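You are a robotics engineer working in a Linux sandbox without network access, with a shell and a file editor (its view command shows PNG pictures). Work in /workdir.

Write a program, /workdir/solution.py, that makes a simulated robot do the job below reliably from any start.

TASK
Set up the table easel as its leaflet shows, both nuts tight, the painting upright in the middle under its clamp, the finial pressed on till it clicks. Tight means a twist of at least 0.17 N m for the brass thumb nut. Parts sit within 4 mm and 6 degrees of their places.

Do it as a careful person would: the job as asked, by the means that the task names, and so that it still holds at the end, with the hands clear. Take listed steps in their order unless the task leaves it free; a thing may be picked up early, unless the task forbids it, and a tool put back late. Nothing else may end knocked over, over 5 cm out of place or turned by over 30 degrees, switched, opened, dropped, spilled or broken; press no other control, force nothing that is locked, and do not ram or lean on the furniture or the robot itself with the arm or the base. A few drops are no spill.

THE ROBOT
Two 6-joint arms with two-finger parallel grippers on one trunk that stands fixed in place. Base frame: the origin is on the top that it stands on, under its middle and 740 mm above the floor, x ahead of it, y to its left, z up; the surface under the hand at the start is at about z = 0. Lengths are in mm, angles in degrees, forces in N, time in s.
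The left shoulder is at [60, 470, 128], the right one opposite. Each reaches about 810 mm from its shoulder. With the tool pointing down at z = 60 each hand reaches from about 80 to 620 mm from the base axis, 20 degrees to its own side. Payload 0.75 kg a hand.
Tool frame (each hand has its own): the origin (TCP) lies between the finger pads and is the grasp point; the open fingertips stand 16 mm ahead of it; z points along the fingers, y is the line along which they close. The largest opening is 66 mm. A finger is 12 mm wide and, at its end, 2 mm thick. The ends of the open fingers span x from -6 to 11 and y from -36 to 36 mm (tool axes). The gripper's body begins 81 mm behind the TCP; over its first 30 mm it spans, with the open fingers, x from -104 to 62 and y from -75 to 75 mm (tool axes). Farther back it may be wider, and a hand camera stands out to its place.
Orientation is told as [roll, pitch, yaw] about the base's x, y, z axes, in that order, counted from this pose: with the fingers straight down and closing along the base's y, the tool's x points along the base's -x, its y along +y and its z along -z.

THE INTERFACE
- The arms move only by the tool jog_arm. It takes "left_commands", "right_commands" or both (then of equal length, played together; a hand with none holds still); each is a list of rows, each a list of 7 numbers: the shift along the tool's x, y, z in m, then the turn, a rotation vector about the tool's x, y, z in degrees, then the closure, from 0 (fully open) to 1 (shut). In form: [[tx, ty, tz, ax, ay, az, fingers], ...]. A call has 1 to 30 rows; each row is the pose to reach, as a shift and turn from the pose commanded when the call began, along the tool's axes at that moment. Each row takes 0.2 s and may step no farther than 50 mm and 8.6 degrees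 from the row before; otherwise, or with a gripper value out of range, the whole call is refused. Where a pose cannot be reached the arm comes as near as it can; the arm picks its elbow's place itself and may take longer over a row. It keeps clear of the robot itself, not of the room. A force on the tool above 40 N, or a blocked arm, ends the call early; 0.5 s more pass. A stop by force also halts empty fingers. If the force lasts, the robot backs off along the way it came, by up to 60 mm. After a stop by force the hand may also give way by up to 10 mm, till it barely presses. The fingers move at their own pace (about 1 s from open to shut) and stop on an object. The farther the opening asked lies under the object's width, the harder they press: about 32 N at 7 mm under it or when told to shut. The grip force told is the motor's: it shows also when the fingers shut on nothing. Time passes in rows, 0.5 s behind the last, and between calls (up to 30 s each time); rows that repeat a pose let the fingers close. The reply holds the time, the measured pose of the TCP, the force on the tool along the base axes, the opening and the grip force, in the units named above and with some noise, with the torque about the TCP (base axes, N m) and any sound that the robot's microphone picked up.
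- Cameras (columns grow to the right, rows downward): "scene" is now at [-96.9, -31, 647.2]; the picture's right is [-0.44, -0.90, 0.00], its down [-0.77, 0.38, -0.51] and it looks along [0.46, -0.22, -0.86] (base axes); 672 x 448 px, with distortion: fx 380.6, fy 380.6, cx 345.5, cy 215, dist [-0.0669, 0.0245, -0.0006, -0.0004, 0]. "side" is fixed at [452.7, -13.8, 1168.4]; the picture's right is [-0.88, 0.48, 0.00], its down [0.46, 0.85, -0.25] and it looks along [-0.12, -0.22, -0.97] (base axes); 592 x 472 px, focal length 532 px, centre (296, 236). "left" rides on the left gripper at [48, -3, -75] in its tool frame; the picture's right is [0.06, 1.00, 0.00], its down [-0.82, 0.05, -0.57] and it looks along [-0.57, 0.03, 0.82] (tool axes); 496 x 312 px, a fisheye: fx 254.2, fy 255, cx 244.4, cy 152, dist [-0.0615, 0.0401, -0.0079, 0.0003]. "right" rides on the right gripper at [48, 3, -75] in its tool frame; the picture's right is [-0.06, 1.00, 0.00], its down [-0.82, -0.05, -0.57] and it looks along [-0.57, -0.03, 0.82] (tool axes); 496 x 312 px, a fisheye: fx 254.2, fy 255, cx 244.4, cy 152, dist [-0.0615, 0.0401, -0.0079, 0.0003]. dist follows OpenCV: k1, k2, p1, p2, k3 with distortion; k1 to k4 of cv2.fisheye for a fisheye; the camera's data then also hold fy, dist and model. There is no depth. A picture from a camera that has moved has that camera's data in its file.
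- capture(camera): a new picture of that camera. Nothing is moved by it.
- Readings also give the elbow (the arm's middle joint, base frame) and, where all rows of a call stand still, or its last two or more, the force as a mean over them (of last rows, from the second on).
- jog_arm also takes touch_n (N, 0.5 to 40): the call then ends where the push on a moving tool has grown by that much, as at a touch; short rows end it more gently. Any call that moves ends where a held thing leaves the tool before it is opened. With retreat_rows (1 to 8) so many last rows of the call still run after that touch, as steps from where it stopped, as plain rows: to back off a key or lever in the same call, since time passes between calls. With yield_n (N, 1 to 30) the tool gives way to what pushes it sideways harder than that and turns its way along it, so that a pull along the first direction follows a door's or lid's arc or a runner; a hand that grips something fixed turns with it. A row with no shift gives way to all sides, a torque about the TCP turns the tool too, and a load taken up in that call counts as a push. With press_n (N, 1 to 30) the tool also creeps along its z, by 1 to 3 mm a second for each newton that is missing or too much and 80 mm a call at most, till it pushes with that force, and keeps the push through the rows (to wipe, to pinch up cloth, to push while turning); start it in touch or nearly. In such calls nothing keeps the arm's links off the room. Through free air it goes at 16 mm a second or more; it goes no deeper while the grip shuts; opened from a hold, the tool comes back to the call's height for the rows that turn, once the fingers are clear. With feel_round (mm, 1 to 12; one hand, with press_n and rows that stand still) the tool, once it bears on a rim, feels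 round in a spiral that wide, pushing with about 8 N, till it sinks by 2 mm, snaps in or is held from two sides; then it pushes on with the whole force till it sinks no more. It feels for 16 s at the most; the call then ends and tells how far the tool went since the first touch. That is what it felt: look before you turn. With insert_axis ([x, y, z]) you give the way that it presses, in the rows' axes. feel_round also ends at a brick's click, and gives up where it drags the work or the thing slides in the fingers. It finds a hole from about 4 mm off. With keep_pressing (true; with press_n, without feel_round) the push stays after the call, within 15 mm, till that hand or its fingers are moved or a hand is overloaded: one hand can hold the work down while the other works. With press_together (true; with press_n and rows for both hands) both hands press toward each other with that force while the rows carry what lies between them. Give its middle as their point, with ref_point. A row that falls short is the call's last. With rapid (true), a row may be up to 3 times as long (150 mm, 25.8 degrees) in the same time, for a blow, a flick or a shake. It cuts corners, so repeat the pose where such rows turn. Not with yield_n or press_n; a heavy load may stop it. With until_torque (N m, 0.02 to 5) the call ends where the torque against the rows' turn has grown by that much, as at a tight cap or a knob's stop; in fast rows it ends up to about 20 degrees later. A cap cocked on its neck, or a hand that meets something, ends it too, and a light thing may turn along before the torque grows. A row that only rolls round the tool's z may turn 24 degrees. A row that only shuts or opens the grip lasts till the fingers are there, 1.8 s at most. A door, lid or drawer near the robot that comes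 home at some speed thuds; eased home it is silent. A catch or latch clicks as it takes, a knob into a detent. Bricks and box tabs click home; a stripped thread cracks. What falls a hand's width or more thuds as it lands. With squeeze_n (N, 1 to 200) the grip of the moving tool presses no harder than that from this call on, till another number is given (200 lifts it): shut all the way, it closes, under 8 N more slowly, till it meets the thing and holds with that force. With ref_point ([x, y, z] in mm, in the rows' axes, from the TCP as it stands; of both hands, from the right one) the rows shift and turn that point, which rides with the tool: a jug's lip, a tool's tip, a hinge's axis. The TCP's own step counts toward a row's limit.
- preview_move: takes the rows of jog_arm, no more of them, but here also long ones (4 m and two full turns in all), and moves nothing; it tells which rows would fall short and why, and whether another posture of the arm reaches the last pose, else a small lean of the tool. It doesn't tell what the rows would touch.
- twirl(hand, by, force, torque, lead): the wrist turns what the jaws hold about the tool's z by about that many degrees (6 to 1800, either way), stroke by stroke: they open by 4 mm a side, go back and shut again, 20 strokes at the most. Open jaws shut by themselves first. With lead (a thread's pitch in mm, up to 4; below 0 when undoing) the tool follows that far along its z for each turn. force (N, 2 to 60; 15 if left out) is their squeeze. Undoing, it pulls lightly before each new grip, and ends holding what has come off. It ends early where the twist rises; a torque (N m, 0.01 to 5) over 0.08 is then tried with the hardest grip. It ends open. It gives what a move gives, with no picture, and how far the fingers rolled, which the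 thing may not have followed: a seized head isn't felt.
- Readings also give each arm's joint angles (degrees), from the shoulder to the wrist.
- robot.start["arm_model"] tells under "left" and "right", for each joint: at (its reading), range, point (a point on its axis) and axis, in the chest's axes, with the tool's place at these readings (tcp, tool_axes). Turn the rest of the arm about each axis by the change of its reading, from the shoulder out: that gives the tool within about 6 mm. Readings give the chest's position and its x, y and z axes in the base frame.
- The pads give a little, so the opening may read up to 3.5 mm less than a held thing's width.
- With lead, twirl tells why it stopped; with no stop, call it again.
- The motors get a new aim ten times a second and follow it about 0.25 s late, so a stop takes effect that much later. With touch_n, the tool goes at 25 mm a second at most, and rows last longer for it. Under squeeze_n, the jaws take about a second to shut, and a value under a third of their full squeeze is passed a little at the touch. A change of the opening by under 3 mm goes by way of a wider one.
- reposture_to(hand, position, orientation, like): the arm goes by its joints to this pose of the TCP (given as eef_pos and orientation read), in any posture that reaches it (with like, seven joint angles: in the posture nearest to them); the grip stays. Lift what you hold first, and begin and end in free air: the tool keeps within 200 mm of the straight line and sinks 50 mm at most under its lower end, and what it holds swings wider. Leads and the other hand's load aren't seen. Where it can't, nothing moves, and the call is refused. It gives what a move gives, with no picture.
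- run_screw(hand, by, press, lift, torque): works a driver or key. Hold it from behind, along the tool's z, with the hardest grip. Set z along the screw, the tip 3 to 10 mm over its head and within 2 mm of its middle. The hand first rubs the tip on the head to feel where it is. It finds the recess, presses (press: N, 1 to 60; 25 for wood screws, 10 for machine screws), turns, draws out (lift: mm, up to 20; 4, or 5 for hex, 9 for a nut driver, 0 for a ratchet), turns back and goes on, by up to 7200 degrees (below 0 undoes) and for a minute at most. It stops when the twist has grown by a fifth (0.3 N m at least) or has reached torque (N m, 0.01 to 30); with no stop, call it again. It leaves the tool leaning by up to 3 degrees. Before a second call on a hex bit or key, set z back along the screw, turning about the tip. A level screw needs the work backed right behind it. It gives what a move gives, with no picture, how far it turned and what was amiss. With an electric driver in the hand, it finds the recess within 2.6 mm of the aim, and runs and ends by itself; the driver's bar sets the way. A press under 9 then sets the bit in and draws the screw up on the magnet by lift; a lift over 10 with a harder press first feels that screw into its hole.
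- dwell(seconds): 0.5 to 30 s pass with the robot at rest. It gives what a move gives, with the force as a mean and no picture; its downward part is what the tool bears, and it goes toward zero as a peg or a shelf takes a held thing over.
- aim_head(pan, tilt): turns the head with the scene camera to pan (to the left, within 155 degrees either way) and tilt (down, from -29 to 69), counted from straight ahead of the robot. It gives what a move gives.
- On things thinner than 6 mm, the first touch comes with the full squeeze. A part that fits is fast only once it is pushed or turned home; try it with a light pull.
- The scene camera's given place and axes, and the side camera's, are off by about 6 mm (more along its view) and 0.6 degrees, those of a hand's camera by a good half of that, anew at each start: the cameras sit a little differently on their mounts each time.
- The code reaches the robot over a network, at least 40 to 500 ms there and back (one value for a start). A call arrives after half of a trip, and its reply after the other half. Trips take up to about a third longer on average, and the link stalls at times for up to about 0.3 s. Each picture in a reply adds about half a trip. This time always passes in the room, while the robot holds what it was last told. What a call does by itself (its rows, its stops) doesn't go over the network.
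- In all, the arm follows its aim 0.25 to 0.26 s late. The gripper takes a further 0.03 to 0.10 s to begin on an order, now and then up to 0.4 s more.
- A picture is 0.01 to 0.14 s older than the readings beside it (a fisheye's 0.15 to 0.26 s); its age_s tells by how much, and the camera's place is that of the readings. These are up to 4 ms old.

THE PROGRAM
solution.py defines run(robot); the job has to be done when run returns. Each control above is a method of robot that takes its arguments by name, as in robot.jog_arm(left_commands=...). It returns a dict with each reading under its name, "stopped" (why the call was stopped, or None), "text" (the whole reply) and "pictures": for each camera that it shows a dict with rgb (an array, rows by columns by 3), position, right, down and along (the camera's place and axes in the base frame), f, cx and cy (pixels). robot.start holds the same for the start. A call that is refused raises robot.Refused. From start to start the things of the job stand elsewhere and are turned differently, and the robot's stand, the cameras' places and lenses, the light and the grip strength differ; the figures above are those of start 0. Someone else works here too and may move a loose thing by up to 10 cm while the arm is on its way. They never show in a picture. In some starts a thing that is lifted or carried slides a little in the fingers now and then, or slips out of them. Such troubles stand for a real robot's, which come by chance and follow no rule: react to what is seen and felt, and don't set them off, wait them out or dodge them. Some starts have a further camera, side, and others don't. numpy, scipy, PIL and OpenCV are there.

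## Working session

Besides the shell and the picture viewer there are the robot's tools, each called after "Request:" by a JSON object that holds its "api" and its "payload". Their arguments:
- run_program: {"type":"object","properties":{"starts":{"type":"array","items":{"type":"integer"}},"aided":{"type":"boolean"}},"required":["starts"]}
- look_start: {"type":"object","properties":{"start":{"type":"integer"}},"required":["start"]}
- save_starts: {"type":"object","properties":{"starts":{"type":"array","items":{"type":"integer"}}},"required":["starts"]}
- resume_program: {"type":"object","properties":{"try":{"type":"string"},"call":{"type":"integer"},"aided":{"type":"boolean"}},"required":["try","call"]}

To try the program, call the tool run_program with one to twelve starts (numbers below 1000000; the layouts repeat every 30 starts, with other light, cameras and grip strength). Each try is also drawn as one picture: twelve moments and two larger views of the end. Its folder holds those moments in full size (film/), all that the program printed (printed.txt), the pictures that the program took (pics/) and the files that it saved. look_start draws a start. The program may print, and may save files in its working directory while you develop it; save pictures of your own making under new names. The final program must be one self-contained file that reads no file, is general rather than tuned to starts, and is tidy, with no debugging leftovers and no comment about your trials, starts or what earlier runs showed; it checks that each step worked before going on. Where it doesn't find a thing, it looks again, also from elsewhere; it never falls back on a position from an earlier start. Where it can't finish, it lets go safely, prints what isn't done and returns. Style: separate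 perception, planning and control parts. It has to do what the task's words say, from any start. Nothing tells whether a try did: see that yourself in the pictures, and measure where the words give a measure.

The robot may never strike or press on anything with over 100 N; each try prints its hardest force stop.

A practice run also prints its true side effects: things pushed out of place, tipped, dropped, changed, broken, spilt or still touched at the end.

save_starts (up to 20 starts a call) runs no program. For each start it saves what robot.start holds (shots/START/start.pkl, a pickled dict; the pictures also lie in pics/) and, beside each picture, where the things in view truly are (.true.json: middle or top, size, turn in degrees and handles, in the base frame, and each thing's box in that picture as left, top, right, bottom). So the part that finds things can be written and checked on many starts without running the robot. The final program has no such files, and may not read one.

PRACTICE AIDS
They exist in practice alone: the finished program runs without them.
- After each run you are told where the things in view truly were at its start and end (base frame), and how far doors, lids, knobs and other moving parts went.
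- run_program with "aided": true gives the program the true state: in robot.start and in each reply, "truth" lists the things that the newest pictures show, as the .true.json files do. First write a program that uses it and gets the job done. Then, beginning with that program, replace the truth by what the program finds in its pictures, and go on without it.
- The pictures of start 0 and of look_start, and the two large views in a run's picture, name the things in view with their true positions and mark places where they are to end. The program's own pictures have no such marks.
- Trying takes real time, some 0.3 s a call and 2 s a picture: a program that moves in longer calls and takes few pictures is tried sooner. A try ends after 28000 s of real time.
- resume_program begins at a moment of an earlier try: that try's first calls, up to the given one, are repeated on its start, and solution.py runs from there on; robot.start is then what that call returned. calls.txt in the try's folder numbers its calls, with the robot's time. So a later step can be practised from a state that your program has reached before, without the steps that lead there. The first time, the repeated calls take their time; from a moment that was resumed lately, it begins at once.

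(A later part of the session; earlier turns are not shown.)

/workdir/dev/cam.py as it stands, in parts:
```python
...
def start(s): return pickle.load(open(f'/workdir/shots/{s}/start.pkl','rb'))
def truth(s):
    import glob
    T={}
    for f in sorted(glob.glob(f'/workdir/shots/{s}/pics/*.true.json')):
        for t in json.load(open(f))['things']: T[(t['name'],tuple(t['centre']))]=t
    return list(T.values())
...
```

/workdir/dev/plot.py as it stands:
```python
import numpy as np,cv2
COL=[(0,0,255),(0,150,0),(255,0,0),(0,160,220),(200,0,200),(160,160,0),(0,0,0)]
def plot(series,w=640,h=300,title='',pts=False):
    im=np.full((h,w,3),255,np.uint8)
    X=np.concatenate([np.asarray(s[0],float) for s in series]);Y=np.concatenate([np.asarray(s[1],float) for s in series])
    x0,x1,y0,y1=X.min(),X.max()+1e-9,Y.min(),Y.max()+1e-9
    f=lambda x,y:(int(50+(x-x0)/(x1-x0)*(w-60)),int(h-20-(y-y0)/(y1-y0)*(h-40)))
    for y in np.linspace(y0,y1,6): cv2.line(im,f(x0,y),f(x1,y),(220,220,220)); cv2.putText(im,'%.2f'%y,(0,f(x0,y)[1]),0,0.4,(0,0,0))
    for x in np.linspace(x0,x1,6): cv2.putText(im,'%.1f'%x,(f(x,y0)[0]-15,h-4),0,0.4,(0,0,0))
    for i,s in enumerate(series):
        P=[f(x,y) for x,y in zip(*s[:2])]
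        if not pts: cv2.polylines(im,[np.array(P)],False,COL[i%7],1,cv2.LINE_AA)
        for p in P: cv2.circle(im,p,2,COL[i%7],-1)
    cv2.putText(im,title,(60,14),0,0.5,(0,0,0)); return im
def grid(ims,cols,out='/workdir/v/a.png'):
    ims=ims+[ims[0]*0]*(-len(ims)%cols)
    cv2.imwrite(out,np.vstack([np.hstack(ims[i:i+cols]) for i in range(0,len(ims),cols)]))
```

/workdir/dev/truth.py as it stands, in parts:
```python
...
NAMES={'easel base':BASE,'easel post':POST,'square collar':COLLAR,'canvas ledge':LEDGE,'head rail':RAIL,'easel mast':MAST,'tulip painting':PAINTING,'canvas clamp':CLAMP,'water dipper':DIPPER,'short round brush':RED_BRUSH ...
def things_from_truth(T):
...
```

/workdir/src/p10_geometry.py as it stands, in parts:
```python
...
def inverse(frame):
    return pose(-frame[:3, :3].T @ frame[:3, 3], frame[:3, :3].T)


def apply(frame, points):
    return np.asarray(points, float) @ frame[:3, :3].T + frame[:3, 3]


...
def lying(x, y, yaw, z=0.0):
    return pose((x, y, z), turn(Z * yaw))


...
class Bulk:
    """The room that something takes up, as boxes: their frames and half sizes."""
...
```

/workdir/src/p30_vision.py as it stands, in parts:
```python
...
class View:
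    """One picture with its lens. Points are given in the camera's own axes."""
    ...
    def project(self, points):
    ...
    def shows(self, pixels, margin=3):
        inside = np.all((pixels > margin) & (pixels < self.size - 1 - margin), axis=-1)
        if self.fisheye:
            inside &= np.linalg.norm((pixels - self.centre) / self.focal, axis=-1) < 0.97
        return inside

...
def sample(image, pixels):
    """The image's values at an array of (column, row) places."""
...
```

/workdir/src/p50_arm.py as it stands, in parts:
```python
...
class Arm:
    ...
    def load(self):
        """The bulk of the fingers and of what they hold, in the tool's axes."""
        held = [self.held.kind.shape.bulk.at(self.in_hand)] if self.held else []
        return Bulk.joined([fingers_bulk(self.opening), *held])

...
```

```bash
cd /workdir; cat dev/wrap.py dev/lib.py dev/cam.py dev/truth.py dev/t_wall.py dev/t_col.py dev/t_plan.py dev/mk.sh dev/mk0.sh dev/lg.sh dev/dm.py
```

```text
"""Development harness: logging, overlays, checkpoints."""
import lib as L, pickle, time, os, traceback, numpy as np, cv2
from lib import *
class Proxy:
    def __init__(s,robot,n=0): s.r,s.n,s.start,s.t,s.truth=robot,n,robot.start,robot.start.get('t',0),robot.start.get('truth')
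    def __getattr__(s,name):
        f=getattr(s.r,name)
        if name=='Refused': return f
        def call(**k):
            s.n+=1; r=f(**k); s.t=r.get('t',s.t); s.last=r
            if r.get('pictures'): s.pic=list(r['pictures'].values())[0]
            if r.get('truth') and r.get('pictures'): s.truth=r['truth']
            extra=[l for l in r['text'].split('\n') if l.strip() and not any(l.startswith(w) for w in ('t:','left_','right_','chest','head pan')) and 'joints allow' not in l]
            if extra and name not in('capture','aim_head','preview_move'): log('   reply',name,' / '.join(extra)[:400])
            return r
        return call
MISS=True; P=None; FILE=None
def log(*a):
    global FILE
    if FILE is None: FILE=open('log.txt','w')
    print('[%d %.0fs]'%(P.n,P.t),*[np.round(x,1) if isinstance(x,np.ndarray) else round(float(x),2) if isinstance(x,(float,np.floating)) else x for x in a],file=FILE,flush=True)
def kindof(shape): return next((k.name for k in vars(L).values() if isinstance(k,Kind) and k.shape is shape),'fingers')
VIEWS=[]; FITS=[]; JOGS=[]
def flush():
    while VIEWS:
        n,v,items=VIEWS.pop(0)
        im=cv2.resize((255*(v.rgb[:,:,::-1]/255)**.8).astype(np.uint8),None,fx=2,fy=2,interpolation=cv2.INTER_CUBIC)
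        for i,(sh,fr,bl) in enumerate(items):
            Q,_,_=visible_edges(v,sh,fr,bl)
            if len(Q):
                for u in (v.project(apply(fr,Q))+.5)*2-.5: cv2.circle(im,(int(u[0]*16),int(u[1]*16)),13,[(255,0,0),(0,0,255),(0,200,0),(255,0,255),(255,255,0)][i%5],-1,cv2.LINE_AA,4)
        cv2.imwrite('dbg_%03d.jpg'%n,im[::-1,::-1] if v.fisheye else im,[cv2.IMWRITE_JPEG_QUALITY,92])
def install():
    s0=L.search_shape
    def search(view,shape,guess,cov,blockers=(),tries=3,**k):
        f=s0(view,shape,guess,cov,blockers,tries,**k)
        if getattr(L,'QUIET',False): return f
        if not VIEWS or VIEWS[-1][1] is not view: flush(); VIEWS.append((P.n,view,[]))
        FITS.append(dict(n=P.n,pic=P.pic,pose=view.pose,kind=kindof(shape),guess=guess,cov=cov,fit=tuple(f),blockers=[(kindof(a) if a not in FINGERS else FINGERS.index(a),b) for a,b in blockers]))
        VIEWS[-1][2].append((shape,f.frame,blockers))
        if shape is not OPEN_FINGERS: log('   fit',kindof(shape),'%.2f/%d'%(f.share,f.count),to_twist(inverse(guess)@f.frame))
        return f
    L.search_shape=search
    def traced(cls,name,show):
        f=getattr(cls,name)
        def g(self,*a,**k):
            r=f(self,*a,**k); show(self,r,*a,**k); return r
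        setattr(cls,name,g)
    traced(Job,'choose_work',lambda j,r,st:log(' work',r[0].frame[:3,3],r[1].side,'cost',r[1].cost,'tilt',np.degrees(np.arctan2(r[1].grasp.tool[2,0],-r[1].grasp.tool[2,2])),'w',r[1].grasp.width,'relay' if r[2] is not None else ''))
    traced(Job,'calibrate',lambda j,r,arm:log(' calibrated',arm.offsets,to_twist(inverse(NOMINAL_MOUNT[arm.side])@arm.mount),j.easel['base'].frame[:3,3],yaw_of(j.easel['base'].frame)))
    traced(Job,'grip',lambda j,r,arm,th,plan:log(' picked',arm.opening,'q',arm.joints.round()))
    traced(Job,'bring',lambda j,r,arm,st:log(' brought; release',r[1],'q',arm.joints.round()))
    traced(Arm,'jog',lambda a,r,*x,**k:JOGS.append(dict(n=P.n,t=P.t,side=a.side,aim=a.aim,reading=a.reading,offsets=a.offsets,F=np.r_[a.reply[a.side+'_force'],a.reply[a.side+'_wrist_torque']],trim=a.trim.copy())))
    traced(Arm,'push',lambda a,r,line,h,*x,**k:MISS and (h<5 or abs(r[2]-h)>2.5) and log('     push',h,'->',r[:3],'F',np.array(a.reply[a.side+'_force']).round()))
    traced(Job,'inspect',lambda j,r,*a:log(' SEATED',r))
    st0=L.steadied
    def steadied(fit,frame,doubt):
        r=st0(fit,frame,doubt)
        if r is None: log('   SLIPPED',to_twist(inverse(frame)@fit.frame))
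        return r
    L.steadied=steadied
    traced(Job,'regrip',lambda j,r,*a:log('  regrip',r))
    traced(Arm,'roll',lambda a,r,ang,**k:abs(ang)<5 and log('  twist %.2f'%a.twist,a.joints[5]))
    traced(Arm,'may_reach',lambda a,r,*x:r or log('  may not reach'))
    m0=Arm.miss
    def miss(self,frame,in_hand=np.eye(4)):
        r=m0(self,frame,in_hand)
        if self.held and MISS==2: log('     miss',r,'F',np.array(self.reply[self.side+'_force']).round(),self.opening)
        return r
    Arm.miss=miss
def save(job,i):
    KINDS={id(k):n for n,k in vars(L).items() if isinstance(k,Kind)}
    class Pk(pickle.Pickler):
        def persistent_id(s,o):
            if o is P: return 'robot'
            if isinstance(o,Kind): return KINDS[id(o)]
    for a in job.arms.values(): a.heard=''
    with open('ck_%s.pkl'%i,'wb') as f: Pk(f).dump((P.n,job))
    log('== checkpoint',i)
def load(robot,path):
    global P
    P=Proxy(robot)
    class Up(pickle.Unpickler):
        def persistent_load(s,n): return P if n=='robot' else getattr(L,n)
    P.n,job=Up(open(path,'rb')).load(); P.job=job
    for t in job.things: t.__dict__.setdefault('failed_picks',[])
    return job
def begin(robot):
    global P
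    P=Proxy(robot); return Job(P)
def aided_survey(job):
    from truth import things_from_truth
    P.aim_head(pan=-28,tilt=58); P.capture(camera='scene'); T=list(P.truth)+list(P.start['truth']); rng=np.random.default_rng(0)
    job.things=things_from_truth(T)
    for t in job.things: t.frame=t.frame@lying(*rng.normal(size=3)*(4,4,2))
    y=-592 if max(t.frame[1,3] for t in job.things if t.kind is BASE)>-190 else -640
    job.fixtures=Bulk.joined([FIXTURES,Bulk.of([(-600,900),(-900,y),(0,1200)])])
def steps(job,a,b):
    try:
        for i in range(a,b):
            log('STEP',i,STEPS[i].name); job.mount(STEPS[i]); save(job,i+1)
    except Exception: log(traceback.format_exc()[-900:])
    finish()
def finish():
    pickle.dump(FITS,open('fits.pkl','wb')); pickle.dump(JOGS,open('jogs.pkl','wb')); flush(); print('cpu %.0f'%time.process_time())
import glob as _g, sys, os, pickle, json
sys.path.insert(0,'/workdir/dev')
for _f in sorted(_g.glob('/workdir/src/p*.py')): exec(compile(open(_f).read(),_f,'exec'))
import cam as C
from plot import plot, grid
np.set_printoptions(suppress=True,linewidth=200,precision=3)
def edge_rates6(v,fr,P,nm): return np.einsum('ni,nij->nj',nm,pixel_rates(v,fr,P))
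def V(run,n,side='right'):
    d=_g.glob(f'/workdir/runs/{run}*')[0]
    return View(C.loadpic(f'{d}/pics/{n:03d}_{side}.png'))
def overlay(view,items,k=2,box=None,blockers=(),flip=False,gamma=1.0,label=None):
    im=cv2.resize((255*(view.rgb[:,:,::-1]/255)**gamma).astype(np.uint8),None,fx=k,fy=k,interpolation=cv2.INTER_CUBIC)
    cols=[(255,0,0),(0,0,255),(0,160,0),(255,0,255),(0,255,255),(255,255,0)]
    for i,(sh,fr) in enumerate(items):
        P,T,_=visible_edges(view,sh,fr,list(blockers)+[it for j,it in enumerate(items) if j!=i])
        if len(P)==0: continue
        for u in (view.project(apply(fr,P))+0.5)*k-0.5: cv2.circle(im,(int(u[0]*16),int(u[1]*16)),14,cols[i%6],-1,cv2.LINE_AA,4)
    if box is not None:
        x,y,w,h=[int(v) for v in box]; x=int(np.clip(x,0,view.size[0]-w)); y=int(np.clip(y,0,view.size[1]-h)); im=im[y*k:(y+h)*k,x*k:(x+w)*k]
    im=np.ascontiguousarray(im[::-1,::-1] if flip else im)
    if label: cv2.putText(im,label,(4,16),0,0.55,(0,0,255),2)
    return im
def around(view,fr,p,w,h):
    u=view.project(apply(fr,p)); return (u[0]-w/2,u[1]-h/2,w,h)
def refine(make,par,obs,iters=4,reach=2.0,fixed=(),psig=3.0,verbose=True):
    """Joint fit of shape parameters and per-picture poses. obs: list of dict(view,frame,blockers,guess,cov)."""
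    names=[k for k in par if k not in fixed]; par=dict(par); p0=dict(par)
    for it in range(iters):
        sh=make(**par); alts=[make(**dict(par,**{k:par[k]+0.02})) for k in names]
        n=len(names); H=np.eye(n)/psig**2; g=np.array([p0[k]-par[k] for k in names])/psig**2
        for o in obs:
            f=fit_shape(o['view'],sh,o['guess'],o['cov'],o.get('blockers',()),o['frame'],reaches=(reach,reach,1.5)); o['frame']=fr=f.frame; o['fit']=f; v=o['view']
            P,T,_=visible_edges(v,sh,fr,o.get('blockers',()))
            if len(P)<8: continue
            px,nm=edge_pixels(v,fr,P,T); off,cl=find_edges(v,px,nm,reach); J=edge_rates6(v,fr,P,nm)
            from scipy.spatial import cKDTree
            eye=inverse(fr)[:3,3]; K=[]
            for a in alts:
                Q,TQ,_=a.edges(eye); d,i=cKDTree(np.c_[Q,2*abs(TQ)]).query(np.c_[P,2*abs(T)]); D=Q[i]-P; D-=T*(D*T).sum(1)[:,None]; D[np.linalg.norm(D,axis=1)>0.15]=0
                K.append(((v.project(apply(fr,P+D))-px)*nm).sum(1)/0.02)
            K=np.array(K).T; w=cl/(1+(off/(0.4*reach))**2)**2
            A=J.T@(J*w[:,None])+np.linalg.inv(o['cov']); B=K.T@(J*w[:,None])
            H+=K.T@(K*w[:,None])-B@np.linalg.solve(A,B.T); g+=K.T@(w*off)-B@np.linalg.solve(A,J.T@(w*off)-np.linalg.solve(o['cov'],to_twist(inverse(o['guess'])@fr)))
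        d=np.linalg.solve(H,g)
        for k,x in zip(names,d): par[k]+=x
    sd=np.sqrt(np.diag(np.linalg.inv(H)))
    if verbose: print('  '.join('%s=%.2f(%.2f)'%(k,par[k],s) for k,s in zip(names,sd)))
    return par
import numpy as np, cv2, json, pickle
def camR(p):
    R=np.array([p['right'],p['down'],p['along']],float).T
    u,_,vt=np.linalg.svd(R); return u@vt
def project(p,P,R=None,pos=None):
    R=camR(p) if R is None else R; pos=np.array(p['position']) if pos is None else pos
    q=(np.atleast_2d(P)-pos)@R
    fy=p.get('fy',p['f']); d=p.get('dist')
    if p.get('model')=='fisheye':
        r=np.hypot(q[:,0],q[:,1]); th=np.arctan2(r,q[:,2])
        td=th*(1+d[0]*th**2+d[1]*th**4+d[2]*th**6+d[3]*th**8)
        s=td/np.maximum(r,1e-9); x,y=q[:,0]*s,q[:,1]*s
    else:
        x,y=q[:,0]/q[:,2],q[:,1]/q[:,2]
        if d is not None:
            r2=x*x+y*y; k=1+d[0]*r2+d[1]*r2**2+d[4]*r2**3
            x,y=x*k+2*d[2]*x*y+d[3]*(r2+2*x*x), y*k+d[2]*(r2+2*y*y)+2*d[3]*x*y
    return np.c_[p['f']*x+p['cx'],fy*y+p['cy']]
def rays(p,uv,R=None):
    R=camR(p) if R is None else R
    uv=np.atleast_2d(uv).astype(float); fy=p.get('fy',p['f']); d=p.get('dist')
    x=(uv[:,0]-p['cx'])/p['f']; y=(uv[:,1]-p['cy'])/fy
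    if p.get('model')=='fisheye':
        td=np.hypot(x,y); th=td.copy()
        for _ in range(20): th=td/(1+d[0]*th**2+d[1]*th**4+d[2]*th**6+d[3]*th**8)
        s=np.sin(th)/np.maximum(td,1e-9); q=np.c_[x*s,y*s,np.cos(th)]
    else:
        if d is not None:
            x0,y0=x.copy(),y.copy()
            for _ in range(20):
                r2=x*x+y*y; k=1+d[0]*r2+d[1]*r2**2+d[4]*r2**3
                x,y=(x0-2*d[2]*x*y-d[3]*(r2+2*x*x))/k,(y0-d[2]*(r2+2*y*y)-2*d[3]*x*y)/k
        q=np.c_[x,y,np.ones_like(x)]; q/=np.linalg.norm(q,axis=1)[:,None]
    return q@R.T
def onplane(p,uv,z=0):
    r=rays(p,uv); o=np.array(p['position']); return o+r*((z-o[2])/r[:,2])[:,None]
def tri(ps,uvs):
    A=np.zeros((3,3));b=np.zeros(3)
    for p,uv in zip(ps,uvs):
        r=rays(p,uv)[0]; M=np.eye(3)-np.outer(r,r); A+=M; b+=M@np.array(p['position'])
    return np.linalg.solve(A,b)
def start(s): return pickle.load(open(f'/workdir/shots/{s}/start.pkl','rb'))
def truth(s):
    import glob
    T={}
    for f in sorted(glob.glob(f'/workdir/shots/{s}/pics/*.true.json')):
        for t in json.load(open(f))['things']: T[(t['name'],tuple(t['centre']))]=t
    return list(T.values())
def loadpic(path):
    p=json.load(open(path[:-4]+'.json')); p['rgb']=cv2.imread(path)[:,:,::-1].copy(); return p
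from lib import *
NAMES={'easel base':BASE,'easel post':POST,'square collar':COLLAR,'canvas ledge':LEDGE,'head rail':RAIL,'easel mast':MAST,'tulip painting':PAINTING,'canvas clamp':CLAMP,'water dipper':DIPPER,'short round brush':RED_BRUSH,'brass thumb nut':NUT,'wooden finial':FINIAL}
def things_from_truth(T):
    out=[]
    for t in T:
        if t['name'] not in NAMES: continue
        k=NAMES[t['name']]; fr=lying(t['centre'][0],t['centre'][1],t['yaw'],t['foot_top_z'][0])
        if not any(o.kind is k and np.linalg.norm(o.frame[:3,3]-fr[:3,3])<5 for o in out): out.append(Thing(k,fr))
    m=[t for t in out if t.kind is MAST]
    if m:
        rack=m[0].frame@shift(0,-99.3,-6); out.append(Thing(RACK,rack))
        for t in out:
            if t.kind is RED_BRUSH and apply(inverse(rack),t.frame[:3,3])[1]>-83: t.kind=BLUE_BRUSH
    for t in [t for t in out if t.kind is PAINTING]: out.append(Thing(STAND,t.frame@shift(z=-8)))
    return out
import sys; sys.path.insert(0,'/workdir/dev')
from lib import *
ims=[];out=[]
for s in range(0,40):
    st=C.start(s); v=View(st['pictures']['scene']); W=inverse(v.pose); r=[]
    for axis in (0,1):
        best=[]
        for c in (np.arange(-720,-560,2.) if axis==0 else np.arange(660,800,2.)):
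            for a in np.arange(-6,6.1,.5):
                t=np.linspace(-200,300,60) if axis==0 else np.linspace(-250,400,60)
                P=np.c_[250+t,c+t*np.tan(np.radians(a)),0*t] if axis==0 else np.c_[c-t*np.tan(np.radians(a)),t,0*t]
                d=np.array([0,7,0]) if axis==0 else np.array([-7,0,0])
                pa,pb=v.project(apply(W,P+d)),v.project(apply(W,P-d)); ok=v.shows(pa)&v.shows(pb)
                if ok.sum()<15: continue
                A,B=v.colours(pa[ok]),v.colours(pb[ok])
                best.append((np.median(np.abs(np.log(B/A)).sum(1)),c,a))
        r.append(max(best))
    out.append('%d: y%d/%.1f x%d/%.1f'%(s,r[0][1],r[0][2],r[1][1],r[1][2]))
print(' | '.join(out))
import sys; sys.path.insert(0,'/workdir/dev')
from rf import *
from truth import things_from_truth
def tint(v):
    P=np.array([(x,y,0) for x in range(60,460,15) for y in range(-560,200,15)],float); c=apply(inverse(v.pose),P); px=v.project(c); ok=v.shows(px)&(c[:,2]>0)
    lg=np.log(cv2.GaussianBlur(v.rgb,(0,0),0.7)+8); f=np.dstack([lg[...,0]-lg[...,1],lg[...,2]-lg[...,1],lg[...,1]])
    s=sample(f,px[ok]); s=s[s[:,2]>np.log(75)]
    return f-np.median(s,0),np.median(s,0)
def sil(v,shape,fr):
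    m=np.zeros(v.rgb.shape[:2],np.uint8)
    for so in shape.solids: cv2.fillConvexPoly(m,cv2.convexHull(v.project(apply(fr,so.points)).round().astype(np.int32)),1)
    return m
D={}; H={}; T=[]
for s in range(40):
    v=View(C.start(s)['pictures']['scene']); f,t=tint(v); T.append(t); th=things_from_truth(C.truth(s)); W=inverse(v.pose)
    for t in th:
        fit=locate(v,t.kind,t.frame,spreads(5,5,1,.2,.2,1),[o for o in th if o is not t])
        if fit.share<0.6: continue
        m=cv2.erode(sil(v,t.kind.shape,W@fit.frame),np.ones((3,3),np.uint8))
        for o in th:
            if o is not t and np.linalg.norm((W@o.frame)[:3,3])<np.linalg.norm((W@t.frame)[:3,3])+30 and o.kind not in (RACK,STAND): m&=1-sil(v,o.kind.shape,W@o.frame)
        D.setdefault(t.kind.name,[]).append(f[m>0])
    D.setdefault('table',[]).append(sample(f,v.project(apply(W,np.array([(x,y,0) for x in range(20,100,4) for y in range(-300,-60,6)],float)))))
for run in ('018_start2','018_start5','022_start2','025','031','032','033'):
    for x in pickle.load(open(glob.glob(f'/workdir/runs/{run}*')[0]+'/fits.pkl','rb')):
        if x['kind'] in KN and x['fit'][2]>0.6 and x['kind']!='base' and (x['pose']@x['fit'][0])[2,3]<10:
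            v=View(x['pic'],x['pose']); f,t=tint(v); T.append(t); m=cv2.erode(sil(v,KN[x['kind']].shape,x['fit'][0]),np.ones((3,3),np.uint8)); H.setdefault(x['kind'],[]).append(f[m>0])
pickle.dump((D,H),open('/tmp/col.pkl','wb'))
print('table tint',np.percentile(T[:40],(0,50,100),axis=0).round(2).T.tolist(),np.percentile(T[40:],(0,50,100),axis=0).round(2).T.tolist())
for E in (D,H):
    for k,l in E.items():
        a=np.concatenate(l); print('%-10s n%d'%(k,len(l)),*[np.percentile(a[:,i],(10,50,90)).round(2) for i in range(3)])
import sys,time; sys.path.insert(0,'/workdir/dev')
from lib import *
from truth import things_from_truth
for s in map(int,sys.argv[1:]) if len(sys.argv)>1 else range(30):
    things=things_from_truth(C.truth(s)); base=[t for t in things if t.kind is BASE][0]; base.step=BASE_STEP; easel={'base':base}; out=[]; t0=time.time()
    for st in STEPS:
        seat=seat_for(st,easel); best=None
        for th in [t for t in things if t.kind is st.kind and t.step is None]:
            obs=Bulk.joined([FIXTURES,Bulk.of([(-600,900),(-900,-592 if s%30 in (10,13,14,16,17,23,24,28) else -640),(0,1200)])]+[t.bulk for t in things if t is not th])
            for side in SIDES:
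                p=plan_transfer(side,th,st,seat,obs)
                if best is None or p.cost<best[0].cost: best=(p,th,obs)
                if p.cost<11: break
        if best is None: out.append('?'); th=Thing(st.kind,seat); things.append(th)
        else:
            p,th,obs=best
            if p.grasp is None:
                r=min((plan_relay(side,th,st,seat,obs) for side in SIDES),key=lambda r:r[0].cost)
                out.append('%s:NONE'%st.kind.name[:3] if r[1] is None else '%s:RELAY-%s%.1f(%d,%d)'%(st.kind.name[:3],r[0].side[0],r[0].cost,*r[1][:2,3]))
            else:
                like,rel=choose_seating(p.side,st,seat,inverse(p.grasp.tool),p.grasp.width,obs).label
                g=p.grasp.tool; tilt=np.degrees(np.arctan2(g[2,0],-g[2,2]))
                if p.cost>4.5 and (st.kind not in (COLLAR,LEDGE) or p.cost>8) or p.side=='left': out.append('%s%s:%.1f/%d%s'%(st.kind.name[:3],'(L)'*(p.side=='left'),p.cost,round(tilt),'+%d'%rel if rel else ''))
        th.frame,th.step=seat,st; easel[st.name]=th
    print(s,' '.join(out),'%.0fs'%(time.time()-t0),flush=True)
#!/bin/bash
# mk.sh RUN FROM TO : dev solution resuming from a checkpoint
cat > /workdir/solution.py <<E
import sys; sys.path.insert(0,'/workdir/dev')
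import wrap as W
from lib import *
def run(robot):
    W.install(); job=W.load(robot,'/workdir/runs/$1/ck_$2.pkl'); W.steps(job,$2,$3)
E
grep "checkpoint $2\$" /workdir/runs/$1/log.txt
#!/bin/bash
cat > /workdir/solution.py <<E
import sys; sys.path.insert(0,'/workdir/dev')
import wrap as W
from lib import *
def run(robot):
    W.install(); Job.survey=W.aided_survey; job=W.begin(robot); job.prepare(); job.use('right'); W.save(job,0); W.steps(job,0,$1)
E
#!/bin/bash
# lg.sh RUN [grep pattern]
cat /workdir/runs/$1*/log.txt | sed 's/  */ /g; s/\[ /[/g; s/ \]/]/g; s/-0\. /0 /g; s/\. / /g' | grep -E "${2:-.}" | cut -c1-${3:-150}
import pickle,cv2,sys,glob,numpy as np
# dm.py RUN cols scale n1[:x,y,w,h] n2 ...
run=glob.glob(f'/workdir/runs/{sys.argv[1]}*')[0]; cols=int(sys.argv[2]); k=float(sys.argv[3]); ims=[]
for a in sys.argv[4:]:
    n,*c=a.split(':'); im=cv2.imread(f'{run}/dbg_{int(n):03d}.jpg') if n[0]!='p' else None
    if n[0]=='p':
        pic=next(f['pic'] for f in pickle.load(open(run+'/fits.pkl','rb')) if f['n']==int(n[1:])); im=np.asarray(pic['rgb'])[:,:,::-1]
        im=cv2.resize(im[::-1,::-1] if pic.get('model')=='fisheye' else im,None,fx=2,fy=2,interpolation=cv2.INTER_CUBIC)
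    if c: x,y,w,h=map(int,c[0].split(',')); im=im[y:y+h,x:x+w]
    im=cv2.resize(im,None,fx=k,fy=k,interpolation=cv2.INTER_CUBIC if k>1 else cv2.INTER_AREA) if not ims else cv2.resize(im,ims[0].shape[1::-1],interpolation=cv2.INTER_CUBIC if k>1 else cv2.INTER_AREA)
    cv2.putText(im,n,(5,18),0,0.6,(0,0,255),2); ims.append(im)
ims+=[ims[0]*0]*(-len(ims)%cols)
cv2.imwrite('/workdir/v/a.png',np.vstack([np.hstack(ims[i:i+cols]) for i in range(0,len(ims),cols)]))
```

```bash
cd /workdir; python3 - <<'E'
import cv2,numpy as np
ims=[cv2.imread(f'shots/{s}/pics/000_scene.png') for s in (1,7,13,22)]
cv2.imwrite('v/a.png',np.vstack([np.hstack(ims[:2]),np.hstack(ims[2:])]))
import pickle
for s in range(40):
    st=pickle.load(open(f'shots/{s}/start.pkl','rb')); p=st['pictures']['scene']
    print(s,st['head pan, tilt'],round(p['f']),p['rgb'].shape[:2],np.round(p['position']),'side' in st['pictures'],end=' | ')
E
```

```text
0 [-26.2, 59.4] 381 (448, 672) [-97. -31. 647.] True | 1 [-34.6, 51.5] 317 (448, 672) [-95. -45. 658.] True | 2 [-14.0, 61.4] 294 (448, 672) [-94. -16. 645.] True | 3 [-26.0, 59.4] 294 (448, 672) [-97. -31. 647.] True | 4 [-21.5, 52.1] 276 (448, 672) [-87. -29. 657.] True | 5 [-27.6, 56.0] 379 (448, 672) [-94. -34. 652.] True | 6 [-16.2, 49.5] 300 (448, 672) [-82. -23. 660.] True | 7 [-25.5, 53.6] 287 (448, 672) [-90. -33. 655.] True | 8 [-11.2, 61.6] 291 (448, 672) [-94. -13. 645.] True | 9 [-23.5, 55.9] 289 (448, 672) [-92. -30. 652.] True | 10 [-19.1, 52.7] 297 (448, 672) [-86. -26. 656.] True | 11 [-26.8, 55.2] 309 (448, 672) [-93. -34. 652.] True | 12 [-30.8, 58.6] 323 (448, 672) [-99. -36. 648.] True | 13 [-10.4, 60.8] 277 (448, 672) [-92. -12. 646.] True | 14 [-20.9, 54.4] 320 (448, 672) [-89. -27. 654.] True | 15 [-29.4, 56.9] 329 (448, 672) [-96. -36.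 650.] True | 16 [-27.2, 52.1] 282 (448, 672) [-90. -36. 657.] True | 17 [-19.7, 64.0] 334 (448, 672) [-99. -22. 642.] True | 18 [-15.1, 56.7] 370 (448, 672) [-89. -19. 651.] True | 19 [-23.0, 49.7] 326 (448, 672) [-85. -32. 660.] True | 20 [-28.4, 62.0] 288 (448, 672) [-101.  -32.  644.] True | 21 [-25.5, 57.6] 335 (448, 672) [-95. -31. 650.] True | 22 [-15.4, 49.7] 290 (448, 672) [-82. -22. 660.] True | 23 [-22.6, 58.4] 383 (448, 672) [-94. -28. 648.] True | 24 [-21.0, 51.6] 346 (448, 672) [-86. -28. 657.] True | 25 [-26.3, 56.0] 328 (448, 672) [-93. -33. 652.] True | 26 [-16.0, 49.2] 356 (448, 672) [-82. -22. 661.] True | 27 [-28.9, 52.2] 274 (448, 672) [-88. -40. 651.] True | 28 [-25.0, 52.4] 322 (448, 672) [-89. -33. 656.] True | 29 [-22.9, 53.4] 316 (448, 672) [-89. -30. 655.] True | 30 [-31.0, 54.3] 354 (448, 672) [-95. -39. 654.] True | 31 [-26.5, 53.8] 334 (448, 672) [-91. -34. 654.] True | 32 [-7.5, 60.8] 286 (448, 672) [-92.  -9. 646.] True | 33 [-33.4, 59.6] 330 (448, 672) [-101.  -38.  647.] True | 34 [-10.2, 58.0] 364 (448, 672) [-89. -13. 649.] True | 35 [-33.9, 57.5] 298 (448, 672) [-100.  -41.  650.] True | 36 [-15.4, 59.5] 287 (448, 672) [-92. -19. 647.] True | 37 [-28.3, 56.2] 306 (448, 672) [-95. -35. 651.] True | 38 [-15.3, 56.4] 316 (448, 672) [-89. -20. 651.] True | 39 [-33.7, 49.2] 282 (448, 672) [-92. -45. 661.] True | 
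```

View /workdir/v/a.png

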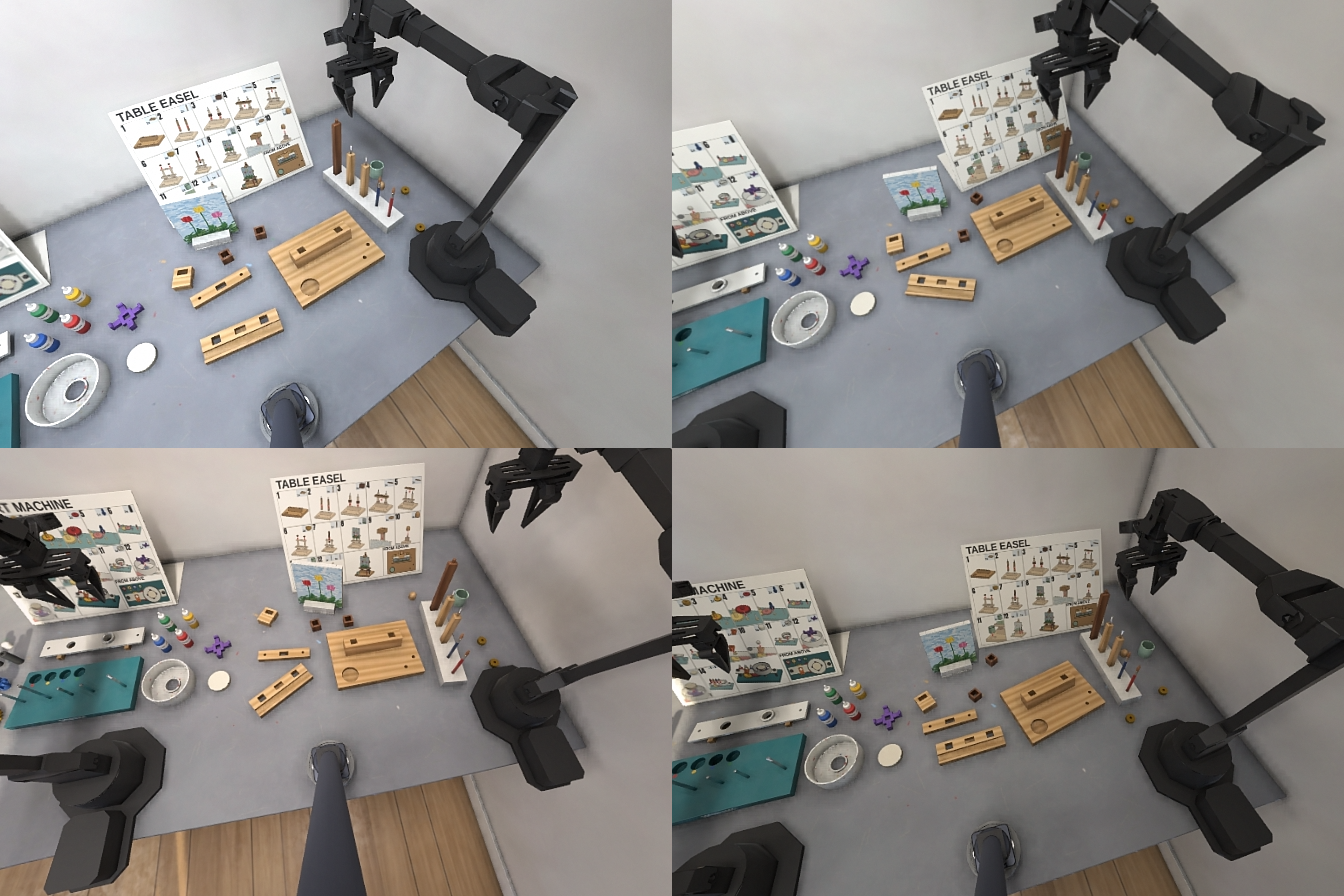

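```bash
cd /workdir; python3 - <<'E'
import sys; sys.path.insert(0,'dev')
from lib import *
from truth import *
import collections
names=collections.Counter(); near=[]
for s in range(30):
    T=C.truth(s); th=things_from_truth(T)
    for t in T: names[t['name']]+=1
    best=(999,)
    for t in T:
        if t['name'] in NAMES or t['centre'][1]>420: continue
        b=Bulk.of([(-t['size'][0]/2,t['size'][0]/2),(-t['size'][1]/2,t['size'][1]/2),(0,t['size'][2])]).at(lying(*t['centre'][:2],t['yaw']))
        for o in th:
            g=b.gap(o.bulk)
            if g<best[0]: best=(round(g),t['name'],o.kind.name,t['size'])
    near.append(best)
print(names); print(sorted(near)[:8]); print(C.truth(0)[0])
print(min((t['centre'][1]-max(t['size'][:2])/2,t['name'],t['size']) for s in range(30) for t in C.truth(s) if t['name'] not in NAMES and t['size'][2]>30))
print(min((t['centre'][1]-max(t['size'][:2])/2,t['name'],t['size']) for s in range(30) for t in C.truth(s) if t['name'] not in NAMES))
E
```

```text
Counter({'easel post': 60, 'square collar': 60, 'short round brush': 60, 'brass thumb nut': 60, 'easel base': 30, 'canvas ledge': 30, 'head rail': 30, 'easel mast': 30, 'tulip painting': 30, 'canvas clamp': 30, 'water dipper': 30, 'wooden finial': 30})
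[(999,), (999,), (999,), (999,), (999,), (999,), (999,), (999,)]
{'name': 'easel base', 'centre': [280.0, -221.0, 28.0], 'size': [224.0, 165.0, 55.0], 'yaw': -81.0, 'tilt': 0, 'foot_top_z': [0.0, 55.0], 'box': [260, 194, 381, 318]}Traceback (most recent call last):
  File "<stdin>", line 18, in <module>
ValueError: min() iterable argument is empty
```

```bash
cd /workdir; python3 - <<'E'
import cv2,numpy as np
ims=[cv2.imread(f'shots/{s}/pics/000_side.png') for s in (1,9,13,26)]
ims=[cv2.resize(i,(592,472)) for i in ims]
cv2.imwrite('v/a.png',np.vstack([np.hstack(ims[:2]),np.hstack(ims[2:])]))
E
```

```text
(no output)
```

View /workdir/v/a.png

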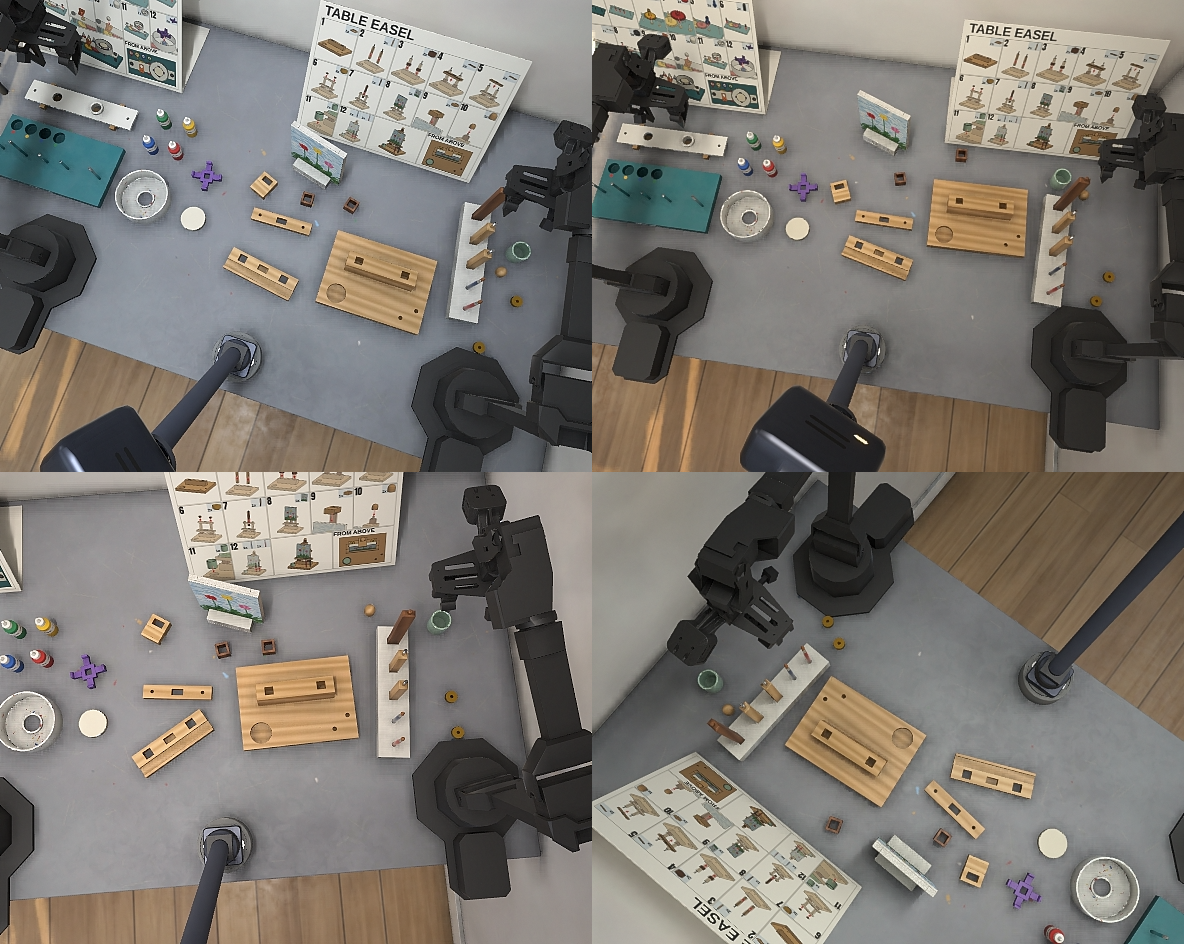

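```bash
cd /workdir; python3 - <<'E'
import sys; sys.path.insert(0,'dev')
from lib import *
from truth import *
def feats(v):
    P=np.array([(x,y,0) for x in range(60,460,15) for y in range(-560,200,15)],float); c=apply(inverse(v.pose),P); px=v.project(c); ok=v.shows(px)&(c[:,2]>0)
    lg=np.log(cv2.GaussianBlur(v.rgb,(0,0),0.7)+8); f=np.dstack([lg[...,0]-lg[...,1],lg[...,2]-lg[...,1],lg[...,1]])
    s=sample(f,px[ok]); s=s[s[:,2]>np.log(75)]
    return f-np.median(s,0),np.median(s,0)
rows=[];T=[]
for s in range(40):
    v=View(C.start(s)['pictures']['scene']); f,t=feats(v); T.append(t)
    if s in (1,13,22):
        ink=cv2.morphologyEx(f[...,2],cv2.MORPH_BLACKHAT,np.ones((7,7),np.uint8))
        ink=cv2.GaussianBlur(np.minimum(ink,0.3),(0,0),4)
        a=np.dstack([128+f[...,1]*300,128+f[...,2]*200,128+f[...,0]*400]).clip(0,255)
        rows.append(np.hstack([a,np.dstack([ink*1500]*3).clip(0,255)])[:340])
cv2.imwrite('v/a.png',np.vstack(rows).astype(np.uint8))
print(np.percentile(T,(0,50,100),axis=0).T)
E
```

```text
[[-0.128  0.012  0.068]
 [-0.072  0.007  0.099]
 [ 4.747  4.913  5.156]]
```

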